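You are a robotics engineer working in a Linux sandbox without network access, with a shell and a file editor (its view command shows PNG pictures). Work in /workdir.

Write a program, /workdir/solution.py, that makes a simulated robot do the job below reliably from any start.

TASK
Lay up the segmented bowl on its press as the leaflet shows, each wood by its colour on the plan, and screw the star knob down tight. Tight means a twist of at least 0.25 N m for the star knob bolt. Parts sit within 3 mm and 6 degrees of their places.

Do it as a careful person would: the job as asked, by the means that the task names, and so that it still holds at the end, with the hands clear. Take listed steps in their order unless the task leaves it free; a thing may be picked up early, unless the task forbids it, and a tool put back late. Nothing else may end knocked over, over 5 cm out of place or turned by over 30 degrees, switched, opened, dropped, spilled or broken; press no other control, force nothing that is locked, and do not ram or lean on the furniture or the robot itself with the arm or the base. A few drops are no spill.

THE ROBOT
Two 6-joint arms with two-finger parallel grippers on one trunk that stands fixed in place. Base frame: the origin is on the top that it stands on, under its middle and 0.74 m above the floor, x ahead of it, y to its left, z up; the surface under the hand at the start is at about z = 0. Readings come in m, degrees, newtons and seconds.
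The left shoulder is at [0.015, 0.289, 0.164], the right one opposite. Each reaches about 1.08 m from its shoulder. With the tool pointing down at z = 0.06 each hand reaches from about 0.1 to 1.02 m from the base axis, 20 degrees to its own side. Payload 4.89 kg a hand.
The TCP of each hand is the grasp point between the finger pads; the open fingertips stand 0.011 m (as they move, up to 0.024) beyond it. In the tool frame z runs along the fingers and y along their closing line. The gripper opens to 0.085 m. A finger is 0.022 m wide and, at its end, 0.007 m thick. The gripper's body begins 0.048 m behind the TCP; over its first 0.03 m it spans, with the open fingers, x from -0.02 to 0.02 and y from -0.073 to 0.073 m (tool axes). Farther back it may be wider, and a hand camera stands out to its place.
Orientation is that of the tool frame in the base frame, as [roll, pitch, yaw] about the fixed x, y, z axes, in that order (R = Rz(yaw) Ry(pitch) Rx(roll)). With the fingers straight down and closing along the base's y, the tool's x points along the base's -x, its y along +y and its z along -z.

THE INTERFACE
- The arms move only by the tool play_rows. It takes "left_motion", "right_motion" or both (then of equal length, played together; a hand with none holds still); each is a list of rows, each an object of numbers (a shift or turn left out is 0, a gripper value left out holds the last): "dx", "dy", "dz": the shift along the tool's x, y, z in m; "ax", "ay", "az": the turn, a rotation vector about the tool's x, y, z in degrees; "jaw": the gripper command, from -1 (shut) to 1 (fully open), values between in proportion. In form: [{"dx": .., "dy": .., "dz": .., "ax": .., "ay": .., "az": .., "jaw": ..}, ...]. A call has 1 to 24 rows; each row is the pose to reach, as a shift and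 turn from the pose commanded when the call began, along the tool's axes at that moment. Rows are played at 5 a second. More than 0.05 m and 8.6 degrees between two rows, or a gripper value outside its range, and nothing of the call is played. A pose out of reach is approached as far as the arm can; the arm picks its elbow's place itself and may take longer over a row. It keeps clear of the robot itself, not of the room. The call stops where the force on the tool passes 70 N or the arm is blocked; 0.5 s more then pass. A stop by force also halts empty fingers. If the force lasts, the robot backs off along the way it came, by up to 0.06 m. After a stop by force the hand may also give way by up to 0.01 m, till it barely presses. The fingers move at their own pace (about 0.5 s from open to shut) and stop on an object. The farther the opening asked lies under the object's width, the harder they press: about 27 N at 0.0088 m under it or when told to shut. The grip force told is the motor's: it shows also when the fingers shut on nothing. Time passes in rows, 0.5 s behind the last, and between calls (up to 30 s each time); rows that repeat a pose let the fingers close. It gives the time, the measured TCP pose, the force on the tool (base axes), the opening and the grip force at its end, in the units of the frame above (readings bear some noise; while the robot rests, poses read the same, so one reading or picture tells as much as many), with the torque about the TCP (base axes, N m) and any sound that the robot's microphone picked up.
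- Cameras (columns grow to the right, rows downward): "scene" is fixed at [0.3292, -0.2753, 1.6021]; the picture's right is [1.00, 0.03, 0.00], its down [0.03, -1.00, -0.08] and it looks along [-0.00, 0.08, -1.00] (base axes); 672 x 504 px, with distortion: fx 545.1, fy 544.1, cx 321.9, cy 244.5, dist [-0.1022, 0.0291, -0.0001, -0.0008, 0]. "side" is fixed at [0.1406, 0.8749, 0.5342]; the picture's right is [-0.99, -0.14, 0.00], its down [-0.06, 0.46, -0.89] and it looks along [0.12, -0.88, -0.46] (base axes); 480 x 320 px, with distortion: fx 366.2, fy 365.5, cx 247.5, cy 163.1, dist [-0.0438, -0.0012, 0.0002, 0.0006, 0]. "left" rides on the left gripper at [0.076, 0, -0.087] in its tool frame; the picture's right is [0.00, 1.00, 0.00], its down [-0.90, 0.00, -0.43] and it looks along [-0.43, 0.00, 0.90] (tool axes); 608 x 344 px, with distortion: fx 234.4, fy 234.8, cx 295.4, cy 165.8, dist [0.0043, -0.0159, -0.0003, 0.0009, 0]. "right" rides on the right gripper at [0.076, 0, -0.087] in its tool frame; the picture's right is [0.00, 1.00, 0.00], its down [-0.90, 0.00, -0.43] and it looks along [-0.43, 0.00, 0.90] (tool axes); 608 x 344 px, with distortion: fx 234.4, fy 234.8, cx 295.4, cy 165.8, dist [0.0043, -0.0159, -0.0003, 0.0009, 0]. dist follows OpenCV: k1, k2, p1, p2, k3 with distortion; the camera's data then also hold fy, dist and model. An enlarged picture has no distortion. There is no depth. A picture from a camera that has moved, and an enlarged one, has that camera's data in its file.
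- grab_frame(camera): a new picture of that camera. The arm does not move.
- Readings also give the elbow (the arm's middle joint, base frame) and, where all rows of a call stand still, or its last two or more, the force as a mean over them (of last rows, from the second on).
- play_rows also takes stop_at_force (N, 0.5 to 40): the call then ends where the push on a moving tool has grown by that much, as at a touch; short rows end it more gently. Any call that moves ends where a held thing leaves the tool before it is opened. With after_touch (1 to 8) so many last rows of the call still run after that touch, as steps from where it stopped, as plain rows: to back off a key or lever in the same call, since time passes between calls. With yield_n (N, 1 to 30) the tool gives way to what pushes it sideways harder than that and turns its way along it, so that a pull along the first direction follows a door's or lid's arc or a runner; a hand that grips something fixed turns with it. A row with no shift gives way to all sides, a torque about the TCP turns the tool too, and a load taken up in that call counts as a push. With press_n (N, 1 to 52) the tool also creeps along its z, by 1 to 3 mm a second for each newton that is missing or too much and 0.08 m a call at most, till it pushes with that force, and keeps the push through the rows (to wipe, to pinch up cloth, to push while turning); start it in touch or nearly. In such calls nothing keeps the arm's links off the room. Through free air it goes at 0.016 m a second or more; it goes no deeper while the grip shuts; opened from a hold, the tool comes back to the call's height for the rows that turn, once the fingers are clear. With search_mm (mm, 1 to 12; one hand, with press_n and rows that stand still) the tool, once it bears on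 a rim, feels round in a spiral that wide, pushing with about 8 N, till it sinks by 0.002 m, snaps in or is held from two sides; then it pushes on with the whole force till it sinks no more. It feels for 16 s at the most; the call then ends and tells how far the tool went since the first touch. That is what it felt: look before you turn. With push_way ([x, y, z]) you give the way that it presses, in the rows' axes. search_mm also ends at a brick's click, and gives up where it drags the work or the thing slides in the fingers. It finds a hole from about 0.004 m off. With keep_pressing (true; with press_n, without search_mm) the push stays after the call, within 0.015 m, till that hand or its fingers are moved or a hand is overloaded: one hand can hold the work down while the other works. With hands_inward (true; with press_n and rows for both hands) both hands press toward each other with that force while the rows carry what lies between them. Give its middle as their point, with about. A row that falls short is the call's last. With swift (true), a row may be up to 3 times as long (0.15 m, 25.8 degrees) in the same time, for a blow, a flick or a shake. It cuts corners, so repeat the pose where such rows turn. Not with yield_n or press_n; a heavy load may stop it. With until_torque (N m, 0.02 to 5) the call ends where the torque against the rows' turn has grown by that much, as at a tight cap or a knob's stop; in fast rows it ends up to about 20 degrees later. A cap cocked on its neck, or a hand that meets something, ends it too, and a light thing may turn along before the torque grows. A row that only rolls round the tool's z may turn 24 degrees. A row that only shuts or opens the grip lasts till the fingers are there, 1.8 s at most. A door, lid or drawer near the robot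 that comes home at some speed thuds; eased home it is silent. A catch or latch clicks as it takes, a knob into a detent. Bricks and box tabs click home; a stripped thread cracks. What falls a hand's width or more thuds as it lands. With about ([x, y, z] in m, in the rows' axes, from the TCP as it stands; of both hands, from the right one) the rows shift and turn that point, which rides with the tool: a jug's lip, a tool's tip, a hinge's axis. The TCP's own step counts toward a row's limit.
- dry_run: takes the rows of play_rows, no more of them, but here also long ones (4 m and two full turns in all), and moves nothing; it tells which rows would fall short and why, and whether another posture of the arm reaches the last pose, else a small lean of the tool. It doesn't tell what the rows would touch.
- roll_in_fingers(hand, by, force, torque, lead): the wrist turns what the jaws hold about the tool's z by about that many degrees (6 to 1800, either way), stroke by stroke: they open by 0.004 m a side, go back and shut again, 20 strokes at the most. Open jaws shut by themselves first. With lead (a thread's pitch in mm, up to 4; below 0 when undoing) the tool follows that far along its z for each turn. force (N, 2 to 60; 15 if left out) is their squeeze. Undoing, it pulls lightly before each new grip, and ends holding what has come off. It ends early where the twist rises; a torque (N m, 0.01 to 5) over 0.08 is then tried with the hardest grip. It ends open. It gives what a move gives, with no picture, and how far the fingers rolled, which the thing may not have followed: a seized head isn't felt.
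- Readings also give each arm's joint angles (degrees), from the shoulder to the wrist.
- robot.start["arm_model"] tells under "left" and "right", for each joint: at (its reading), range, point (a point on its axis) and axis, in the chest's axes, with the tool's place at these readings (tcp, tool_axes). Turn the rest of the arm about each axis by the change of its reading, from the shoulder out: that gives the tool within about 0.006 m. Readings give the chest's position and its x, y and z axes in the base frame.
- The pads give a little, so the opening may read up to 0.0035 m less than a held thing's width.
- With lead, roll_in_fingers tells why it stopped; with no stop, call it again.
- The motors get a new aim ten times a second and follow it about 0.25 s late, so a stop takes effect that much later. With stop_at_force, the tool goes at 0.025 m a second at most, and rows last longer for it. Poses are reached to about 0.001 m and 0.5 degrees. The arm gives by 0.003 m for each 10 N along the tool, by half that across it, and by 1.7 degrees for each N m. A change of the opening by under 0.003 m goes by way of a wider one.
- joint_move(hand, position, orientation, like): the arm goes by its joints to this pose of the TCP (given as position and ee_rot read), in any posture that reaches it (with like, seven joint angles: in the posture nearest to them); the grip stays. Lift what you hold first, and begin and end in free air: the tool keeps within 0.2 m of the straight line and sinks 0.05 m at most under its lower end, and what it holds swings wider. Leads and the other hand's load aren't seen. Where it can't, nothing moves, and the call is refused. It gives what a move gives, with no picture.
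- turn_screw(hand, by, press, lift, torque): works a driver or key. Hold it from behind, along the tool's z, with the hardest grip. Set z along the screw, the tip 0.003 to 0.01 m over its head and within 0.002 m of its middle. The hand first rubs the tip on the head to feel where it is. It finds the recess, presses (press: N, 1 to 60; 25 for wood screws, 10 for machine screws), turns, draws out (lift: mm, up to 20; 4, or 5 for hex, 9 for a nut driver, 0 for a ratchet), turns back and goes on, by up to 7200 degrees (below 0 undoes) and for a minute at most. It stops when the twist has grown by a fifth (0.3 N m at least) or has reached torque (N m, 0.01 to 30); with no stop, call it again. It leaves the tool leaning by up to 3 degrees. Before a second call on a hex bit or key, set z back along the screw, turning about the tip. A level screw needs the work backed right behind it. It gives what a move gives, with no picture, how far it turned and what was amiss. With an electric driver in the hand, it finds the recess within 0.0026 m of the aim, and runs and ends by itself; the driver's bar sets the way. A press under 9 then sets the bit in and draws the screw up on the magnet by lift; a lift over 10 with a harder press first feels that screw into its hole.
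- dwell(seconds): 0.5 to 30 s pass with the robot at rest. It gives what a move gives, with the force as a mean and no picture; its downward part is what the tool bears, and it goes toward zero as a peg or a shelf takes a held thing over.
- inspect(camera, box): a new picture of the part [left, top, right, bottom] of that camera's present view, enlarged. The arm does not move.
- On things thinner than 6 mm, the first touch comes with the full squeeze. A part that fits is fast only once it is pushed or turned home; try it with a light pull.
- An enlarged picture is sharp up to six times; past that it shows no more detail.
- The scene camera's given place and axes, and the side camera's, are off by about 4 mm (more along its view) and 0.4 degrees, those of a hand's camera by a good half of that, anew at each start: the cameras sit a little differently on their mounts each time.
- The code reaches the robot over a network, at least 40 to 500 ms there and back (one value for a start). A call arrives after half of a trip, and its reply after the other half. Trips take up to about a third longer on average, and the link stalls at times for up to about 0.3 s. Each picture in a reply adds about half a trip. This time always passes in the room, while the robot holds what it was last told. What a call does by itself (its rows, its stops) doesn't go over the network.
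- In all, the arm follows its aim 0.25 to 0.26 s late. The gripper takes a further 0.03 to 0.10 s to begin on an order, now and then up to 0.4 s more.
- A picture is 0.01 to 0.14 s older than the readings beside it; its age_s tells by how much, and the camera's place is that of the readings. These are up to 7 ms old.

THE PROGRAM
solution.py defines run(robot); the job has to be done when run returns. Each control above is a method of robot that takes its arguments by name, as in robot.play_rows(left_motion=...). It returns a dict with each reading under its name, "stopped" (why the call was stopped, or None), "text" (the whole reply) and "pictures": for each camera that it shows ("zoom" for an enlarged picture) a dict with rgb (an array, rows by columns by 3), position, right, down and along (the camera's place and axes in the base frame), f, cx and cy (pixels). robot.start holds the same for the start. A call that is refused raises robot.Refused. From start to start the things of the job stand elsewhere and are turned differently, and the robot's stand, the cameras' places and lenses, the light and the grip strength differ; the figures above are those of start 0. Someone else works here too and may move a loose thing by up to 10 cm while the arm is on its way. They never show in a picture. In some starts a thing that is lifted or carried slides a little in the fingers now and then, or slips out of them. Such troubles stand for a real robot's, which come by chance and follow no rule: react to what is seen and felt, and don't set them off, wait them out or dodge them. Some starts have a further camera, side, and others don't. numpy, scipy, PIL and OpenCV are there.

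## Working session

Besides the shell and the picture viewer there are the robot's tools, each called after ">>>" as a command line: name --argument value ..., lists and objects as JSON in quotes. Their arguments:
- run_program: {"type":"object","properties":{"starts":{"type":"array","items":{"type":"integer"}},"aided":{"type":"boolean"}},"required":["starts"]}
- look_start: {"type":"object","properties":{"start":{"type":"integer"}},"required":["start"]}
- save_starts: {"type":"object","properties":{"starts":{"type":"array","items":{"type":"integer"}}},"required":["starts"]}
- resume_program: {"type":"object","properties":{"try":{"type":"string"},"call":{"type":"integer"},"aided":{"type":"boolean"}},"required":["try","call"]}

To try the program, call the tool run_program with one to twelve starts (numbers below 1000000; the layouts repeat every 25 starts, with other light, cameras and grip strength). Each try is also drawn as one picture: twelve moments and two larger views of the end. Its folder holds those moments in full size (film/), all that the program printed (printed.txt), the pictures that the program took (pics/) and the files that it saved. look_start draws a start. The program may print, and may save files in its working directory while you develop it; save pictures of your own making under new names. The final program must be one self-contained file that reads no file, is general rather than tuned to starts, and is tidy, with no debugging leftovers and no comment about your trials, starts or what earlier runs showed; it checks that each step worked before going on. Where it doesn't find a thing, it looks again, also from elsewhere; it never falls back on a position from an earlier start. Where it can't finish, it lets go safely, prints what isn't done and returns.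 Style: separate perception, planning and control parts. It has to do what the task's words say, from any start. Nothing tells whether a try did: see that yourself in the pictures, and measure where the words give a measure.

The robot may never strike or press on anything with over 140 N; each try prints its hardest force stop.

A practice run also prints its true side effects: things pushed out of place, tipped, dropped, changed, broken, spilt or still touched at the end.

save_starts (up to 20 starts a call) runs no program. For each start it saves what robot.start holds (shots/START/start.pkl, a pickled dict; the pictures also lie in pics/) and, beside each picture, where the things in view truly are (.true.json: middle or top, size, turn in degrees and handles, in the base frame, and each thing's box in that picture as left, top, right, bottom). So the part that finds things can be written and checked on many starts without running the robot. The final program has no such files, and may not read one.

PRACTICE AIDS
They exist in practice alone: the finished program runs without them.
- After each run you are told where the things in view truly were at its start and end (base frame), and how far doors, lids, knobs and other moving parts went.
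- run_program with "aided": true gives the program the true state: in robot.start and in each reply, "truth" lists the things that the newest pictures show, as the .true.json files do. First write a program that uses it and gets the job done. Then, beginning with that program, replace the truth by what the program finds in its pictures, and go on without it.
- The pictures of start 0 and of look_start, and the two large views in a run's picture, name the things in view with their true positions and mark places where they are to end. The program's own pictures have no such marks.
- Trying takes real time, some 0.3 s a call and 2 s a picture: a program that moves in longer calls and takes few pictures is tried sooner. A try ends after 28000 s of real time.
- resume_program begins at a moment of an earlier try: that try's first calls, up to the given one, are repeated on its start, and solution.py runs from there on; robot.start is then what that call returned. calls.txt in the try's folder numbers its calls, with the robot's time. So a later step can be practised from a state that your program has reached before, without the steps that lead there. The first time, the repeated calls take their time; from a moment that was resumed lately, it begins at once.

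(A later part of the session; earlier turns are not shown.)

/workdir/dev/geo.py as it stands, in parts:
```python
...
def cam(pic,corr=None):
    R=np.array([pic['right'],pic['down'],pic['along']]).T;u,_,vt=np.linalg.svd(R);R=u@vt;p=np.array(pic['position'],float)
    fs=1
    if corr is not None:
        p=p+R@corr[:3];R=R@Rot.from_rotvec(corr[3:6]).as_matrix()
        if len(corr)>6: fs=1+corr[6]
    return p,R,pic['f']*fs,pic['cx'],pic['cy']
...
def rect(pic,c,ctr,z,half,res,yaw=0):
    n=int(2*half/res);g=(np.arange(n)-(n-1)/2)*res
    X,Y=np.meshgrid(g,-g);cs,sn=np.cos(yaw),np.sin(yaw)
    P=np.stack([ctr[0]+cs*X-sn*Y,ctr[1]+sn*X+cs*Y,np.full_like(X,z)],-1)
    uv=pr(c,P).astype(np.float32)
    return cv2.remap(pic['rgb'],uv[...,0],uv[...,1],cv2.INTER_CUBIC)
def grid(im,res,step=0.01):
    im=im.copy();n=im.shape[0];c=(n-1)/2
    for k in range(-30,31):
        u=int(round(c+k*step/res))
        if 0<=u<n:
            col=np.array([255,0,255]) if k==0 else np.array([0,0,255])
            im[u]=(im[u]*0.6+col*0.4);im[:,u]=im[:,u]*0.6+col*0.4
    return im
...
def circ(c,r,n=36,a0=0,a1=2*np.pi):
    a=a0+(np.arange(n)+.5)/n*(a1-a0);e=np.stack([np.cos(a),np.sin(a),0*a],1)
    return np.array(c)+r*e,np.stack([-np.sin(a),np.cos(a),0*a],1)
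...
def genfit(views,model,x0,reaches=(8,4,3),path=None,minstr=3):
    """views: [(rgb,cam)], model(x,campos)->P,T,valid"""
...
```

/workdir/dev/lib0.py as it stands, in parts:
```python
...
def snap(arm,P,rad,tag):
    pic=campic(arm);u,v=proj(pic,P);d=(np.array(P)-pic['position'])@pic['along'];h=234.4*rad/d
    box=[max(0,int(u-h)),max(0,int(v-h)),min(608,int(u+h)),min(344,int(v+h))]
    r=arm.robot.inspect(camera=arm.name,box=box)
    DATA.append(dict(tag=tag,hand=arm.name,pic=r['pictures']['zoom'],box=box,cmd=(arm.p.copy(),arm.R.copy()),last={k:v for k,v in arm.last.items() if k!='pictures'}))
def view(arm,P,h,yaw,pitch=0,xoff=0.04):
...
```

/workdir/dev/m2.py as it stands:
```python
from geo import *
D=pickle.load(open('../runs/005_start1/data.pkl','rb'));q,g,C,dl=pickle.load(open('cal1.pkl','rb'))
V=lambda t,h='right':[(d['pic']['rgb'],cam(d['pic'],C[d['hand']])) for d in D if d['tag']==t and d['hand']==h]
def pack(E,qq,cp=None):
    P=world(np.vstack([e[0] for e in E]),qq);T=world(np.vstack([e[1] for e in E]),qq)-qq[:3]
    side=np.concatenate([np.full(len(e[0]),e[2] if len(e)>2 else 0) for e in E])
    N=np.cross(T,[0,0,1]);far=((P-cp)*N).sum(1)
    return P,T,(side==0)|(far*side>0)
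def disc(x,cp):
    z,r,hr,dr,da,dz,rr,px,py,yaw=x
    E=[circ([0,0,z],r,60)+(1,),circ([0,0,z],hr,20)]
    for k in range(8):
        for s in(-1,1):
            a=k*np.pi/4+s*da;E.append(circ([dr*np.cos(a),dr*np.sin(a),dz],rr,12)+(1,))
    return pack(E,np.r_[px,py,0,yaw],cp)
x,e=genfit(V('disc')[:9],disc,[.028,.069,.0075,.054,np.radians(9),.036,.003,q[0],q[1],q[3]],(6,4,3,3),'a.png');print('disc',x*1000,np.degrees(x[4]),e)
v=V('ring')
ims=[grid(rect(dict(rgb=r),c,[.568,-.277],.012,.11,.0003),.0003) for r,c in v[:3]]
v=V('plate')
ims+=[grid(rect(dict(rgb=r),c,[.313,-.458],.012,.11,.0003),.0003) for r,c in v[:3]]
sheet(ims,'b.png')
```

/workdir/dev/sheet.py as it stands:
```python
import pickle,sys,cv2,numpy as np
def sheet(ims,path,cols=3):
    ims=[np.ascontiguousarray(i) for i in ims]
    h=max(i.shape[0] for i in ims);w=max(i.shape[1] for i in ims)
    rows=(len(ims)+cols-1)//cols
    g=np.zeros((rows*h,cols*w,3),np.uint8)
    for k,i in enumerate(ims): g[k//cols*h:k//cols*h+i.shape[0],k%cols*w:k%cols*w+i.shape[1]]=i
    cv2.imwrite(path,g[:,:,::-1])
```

View /workdir/dev/b.png

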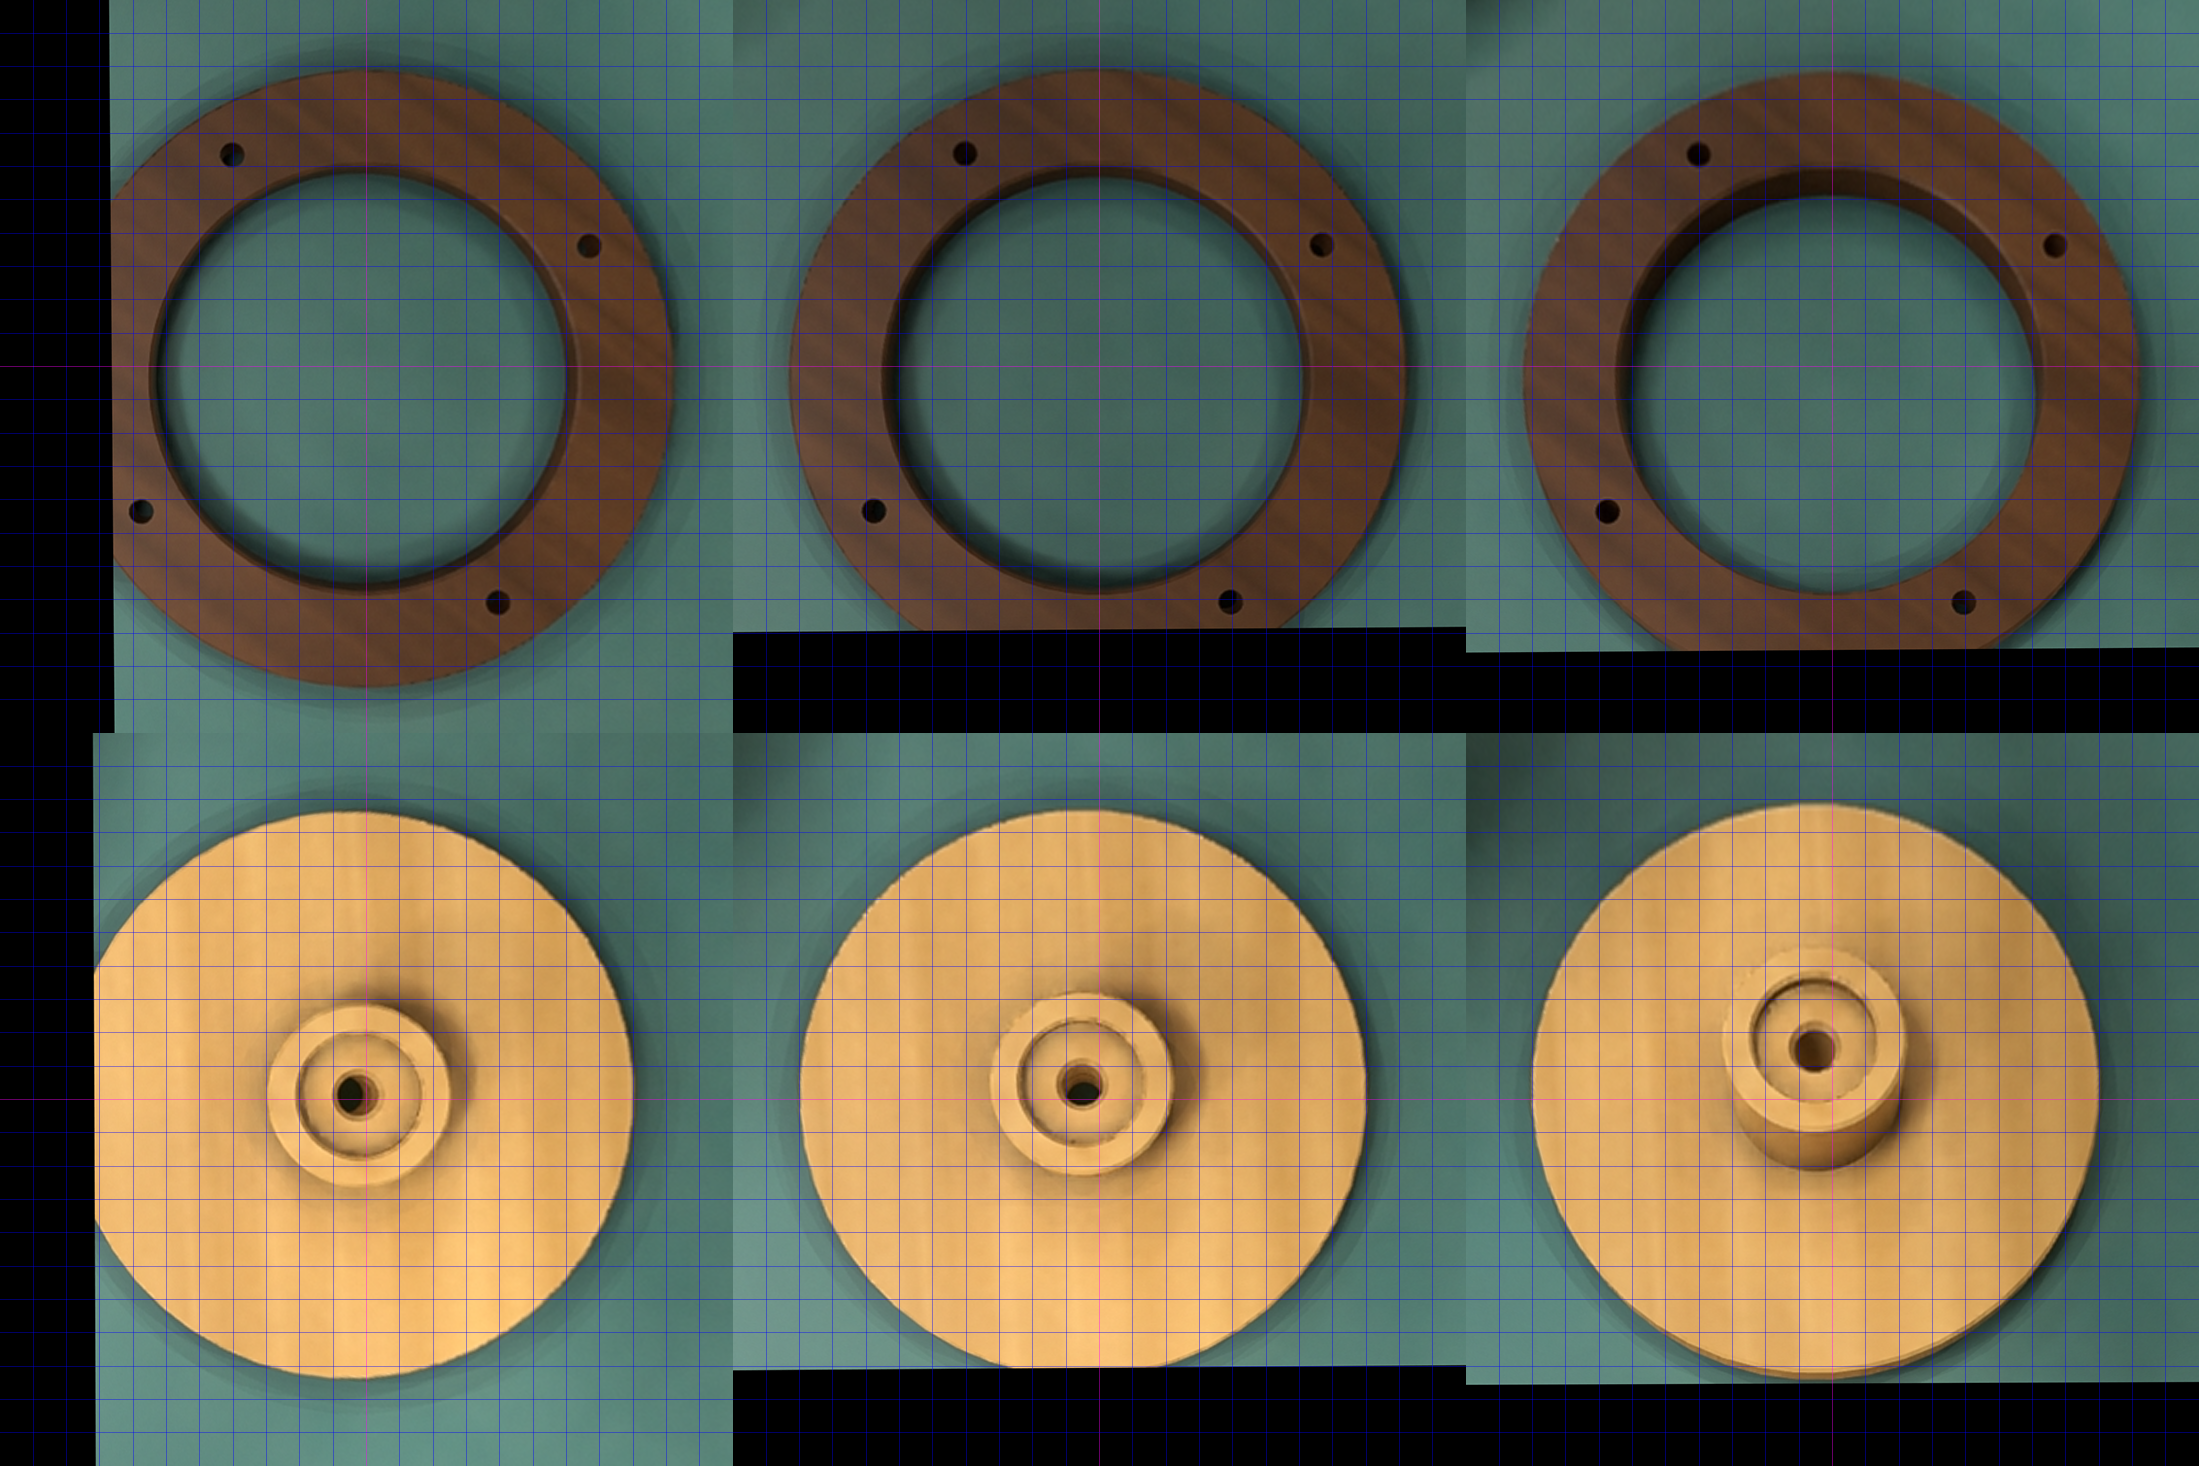

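```bash
cd /workdir/dev; cat > m3.py <<'E'
exec(open('m2.py').read().split('def disc')[0])
def ring(x,cp):
    px,py,yaw,z,ro,ri,rh,hr,zi=x
    E=[circ([0,0,z-.001],ro,60)+(1,),circ([0,0,z],ri,60)+(-1,)]
    for k in range(4): E.append(circ([rh*np.cos(k*np.pi/2),rh*np.sin(k*np.pi/2),z],hr,16))
    return pack(E,np.r_[px,py,0,yaw],cp)
x,e=genfit(V('ring'),ring,[.5675,-.2805,np.radians(30.7),.012,.093,.063,.078,.0035,0],(4,3,3),'a.png');print('ring',x*1000,e)
def plate(x,cp):
    px,py,z,ro,zb,rb,rr,zr,rh,rc,zh=x
    E=[circ([0,0,z],ro,60)+(1,),circ([0,0,zb],rb,40),circ([0,0,zb],rr,40),circ([0,0,zr],rc,20),circ([0,0,zh],rh,20)+(-1,)]
    return pack(E,np.r_[px,py,0,0],cp)
x,e=genfit(V('plate')+V('boss'),plate,[.3083,-.4567,.013,.085,.034,.024,.0165,.029,.005,.0068,.027],(6,4,3,3),'b.png');print('plate',x*1000,e)
def washer(x,cp):
    px,py,z,ro,ri,rc,zi=x
    E=[circ([0,0,z-.001],ro,60)+(1,),circ([0,0,z],rc,30),circ([0,0,zi],ri,30)+(-1,)]
    return pack(E,np.r_[px,py,0,0],cp)
from numpy.linalg import lstsq
def tri(views,uvs):
    A=[];b=[]
    for (r,c),uv in zip(views,uvs):
        p,R,f,cx,cy=c;d=R@np.array([(uv[0]-cx)/f,(uv[1]-cy)/f,1]);d/=np.linalg.norm(d);M=np.eye(3)-np.outer(d,d);A.append(M);b.append(M@p)
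    return lstsq(np.vstack(A),np.concatenate(b))[0]
w=tri(V('washer')[:3],[(302,150),(318,178),(330,198)]);print(w)
x,e=genfit(V('washer'),washer,[w[0],w[1],w[2],.0155,.0055,.007,w[2]-.001],(6,4,3,3),'c.png');print('washer',x*1000,e)
print('boss',tri(V('boss')[:3],[(300,157),(326,184),(318,210)]),tri(V('boss')[:3],[(300,163),(326,186),(318,205)]))
b=V('bolt');t=tri(b[:3],[(338,272),(200,208),(198,197)]);n=tri(b[:3],[(282,88),(390,149),(383,161)]);print(t,n,np.linalg.norm(t-n))
ims=[grid(rect(dict(rgb=r),c,[.235,-.16],.016,.08,.0002,np.arctan2(*(t-n)[1::-1])),.0002) for r,c in b]
sheet(ims,'d.png')
E
python3 m3.py
```

```text
ring [ 567.44 -280.54  535.67   11.82   93.05   64.52   78.14    3.55    0.  ] 0.238728329381146
plate [ 308.05 -456.61   14.67   84.08   35.4    24.98   16.9    31.18    5.72    5.74   31.08] 0.39077831749280534
[ 0.11 -0.12  0.01]
washer [ 112.63 -121.29   12.72   15.11    5.73    7.29   10.  ] 0.24885715891696664
boss [ 0.31 -0.46  0.03] [ 0.31 -0.46  0.03]
[ 0.29 -0.14  0.01] [ 0.2  -0.17  0.02] 0.10146814376276592
```

View /workdir/dev/d.png

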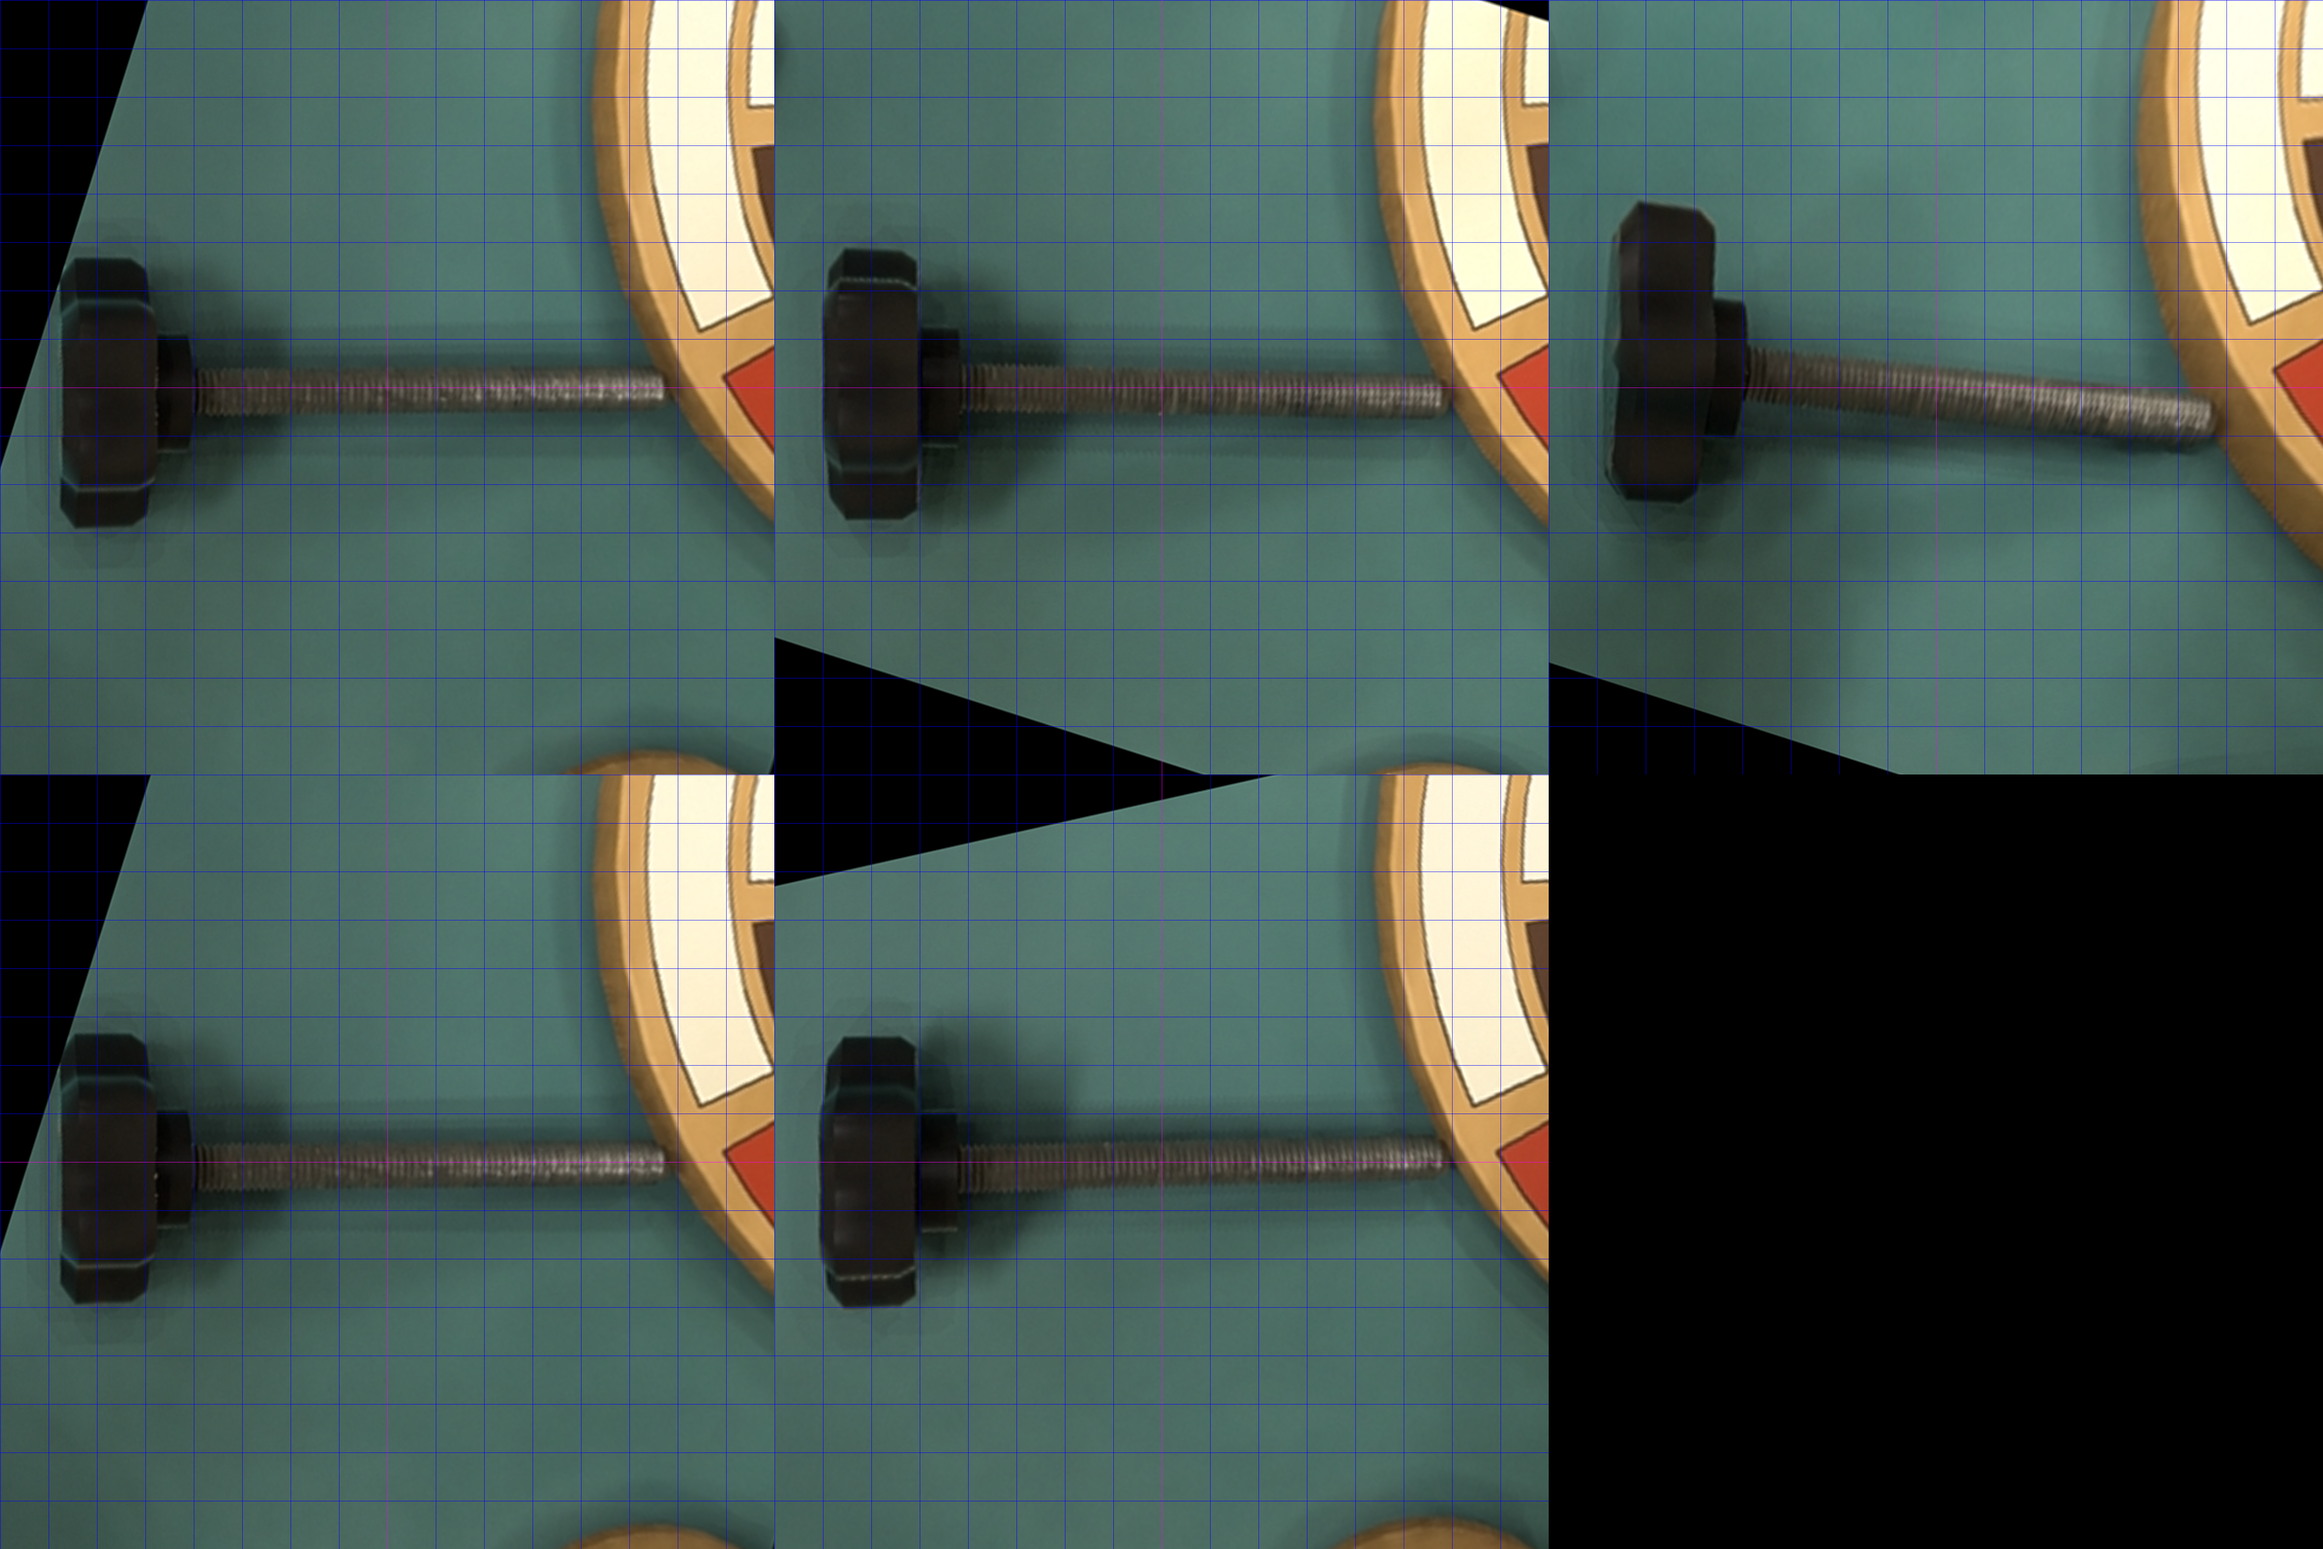

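```bash
cd /workdir/dev; cat > lay.py <<'E'
from geo import *
import json
def rectfull(p,z=0.015,res=0.002):
    X,Y=np.meshgrid(np.arange(-.1,.85,res),np.arange(.65,-.75,-res))
    X,Y=X.T[::-1],Y.T[::-1]
    P=np.stack([X,Y,np.full_like(X,z)],-1)-p['position'];d=P@np.array([p['right'],p['down'],p['along']]).T
    x,y=d[...,0]/d[...,2],d[...,1]/d[...,2];r2=x*x+y*y;k=p['dist'];f=1+k[0]*r2+k[1]*r2*r2
    return cv2.remap(p['rgb'],(p['cx']+p['f']*x*f).astype(np.float32),(p['cy']+p['fy']*y*f).astype(np.float32),cv2.INTER_LINEAR)
ims=[]
for i in range(20):
    s=pickle.load(open(f'../shots/{i}/start.pkl','rb'));im=rectfull(s['pictures']['scene']);cv2.putText(im,str(i),(10,30),0,1,(255,0,0),2);ims.append(im)
    T=json.load(open(f'../shots/{i}/pics/000_scene.true.json'))['things'];P=np.array([t['centre'][:2] for t in T])
    dl=np.linalg.norm(P-[.06,.42],axis=1);dp=np.linalg.norm(P,axis=1);dr=np.linalg.norm(P-[.06,-.42],axis=1)
    dd=np.linalg.norm(P[:,None]-P[None],axis=2)+np.eye(len(P))
    print(i,len(T),'left',np.sort(dl)[:3].round(3)*1000,P[dl.argmin()]*1000,'pole',dp.min().round(3),P[dp.argmin()]*1000,'maxx',P[:,0].max(),'maxy',P[:,1].max(),'miny',P[:,1].min(),'near',dd.min().round(3),[ (t['centre'],t['size']) for t in T if 'ring' in t['name']])
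sheet(ims[:12],'a.png',3);sheet(ims[12:],'b.png',3)
E
python3 lay.py
```

```text
0 16 left [138. 269. 289.] [ 98. 287.] pole 0.178 [178.  -9.] maxx 0.555 maxy 0.38 miny -0.062 near 0.073 []
1 16 left [147. 227. 257.] [204. 392.] pole 0.208 [151. 143.] maxx 0.559 maxy 0.442 miny 0.077 near 0.056 []
2 16 left [140. 244. 259.] [117. 292.] pole 0.184 [ 87. 162.] maxx 0.575 maxy 0.338 miny -0.259 near 0.057 [([0.559, -0.259, 0.006], [0.186, 0.186, 0.012])]
3 16 left [167. 227. 263.] [  7. 262.] pole 0.16 [140. -77.] maxx 0.507 maxy 0.328 miny -0.077 near 0.053 []
4 16 left [150. 227. 229.] [ 89. 273.] pole 0.129 [122.  42.] maxx 0.533 maxy 0.379 miny 0.042 near 0.07 []
5 16 left [179. 193. 293.] [238. 399.] pole 0.104 [100.  30.] maxx 0.577 maxy 0.444 miny 0.03 near 0.062 []
6 16 left [236. 252. 314.] [107. 189.] pole 0.172 [129. 114.] maxx 0.548 maxy 0.277 miny -0.074 near 0.058 []
7 16 left [141. 145. 244.] [ 96. 284.] pole 0.172 [168.  36.] maxx 0.513 maxy 0.422 miny 0.036 near 0.055 []
8 16 left [175. 220. 305.] [209. 328.] pole 0.198 [186. -68.] maxx 0.552 maxy 0.373 miny -0.068 near 0.059 []
9 16 left [166. 220. 261.] [225. 438.] pole 0.177 [177.   2.] maxx 0.561 maxy 0.452 miny 0.002 near 0.051 []
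10 16 left [139. 229. 260.] [161. 324.] pole 0.163 [143.  78.] maxx 0.564 maxy 0.365 miny 0.01 near 0.057 []
11 16 left [130. 190. 227.] [189. 403.] pole 0.22 [191. 110.] maxx 0.556 maxy 0.53 miny 0.079 near 0.059 []
12 16 left [181. 201. 227.] [235. 372.] pole 0.224 [164. 152.] maxx 0.566 maxy 0.379 miny 0.041 near 0.057 []
13 16 left [187. 187. 265.] [246. 399.] pole 0.198 [164. 111.] maxx 0.551 maxy 0.449 miny 0.023 near 0.065 []
14 16 left [241. 255. 304.] [222. 241.] pole 0.14 [140.   9.] maxx 0.593 maxy 0.37 miny -0.286 near 0.052 [([0.593, -0.286, 0.006], [0.186, 0.186, 0.012])]
15 16 left [157. 257. 301.] [162. 300.] pole 0.115 [67. 93.] maxx 0.579 maxy 0.385 miny -0.074 near 0.067 []
16 16 left [157. 225. 247.] [154. 294.] pole 0.248 [195. 154.] maxx 0.534 maxy 0.463 miny 0.052 near 0.06 []
17 16 left [195. 291. 319.] [166. 256.] pole 0.201 [198.  37.] maxx 0.563 maxy 0.372 miny -0.048 near 0.06 []
18 16 left [133. 217. 223.] [ 50. 287.] pole 0.144 [132.  57.] maxx 0.549 maxy 0.458 miny 0.005 near 0.074 []
19 16 left [145. 156. 237.] [117. 287.] pole 0.152 [145.  45.] maxx 0.562 maxy 0.49 miny 0.045 near 0.064 []
```

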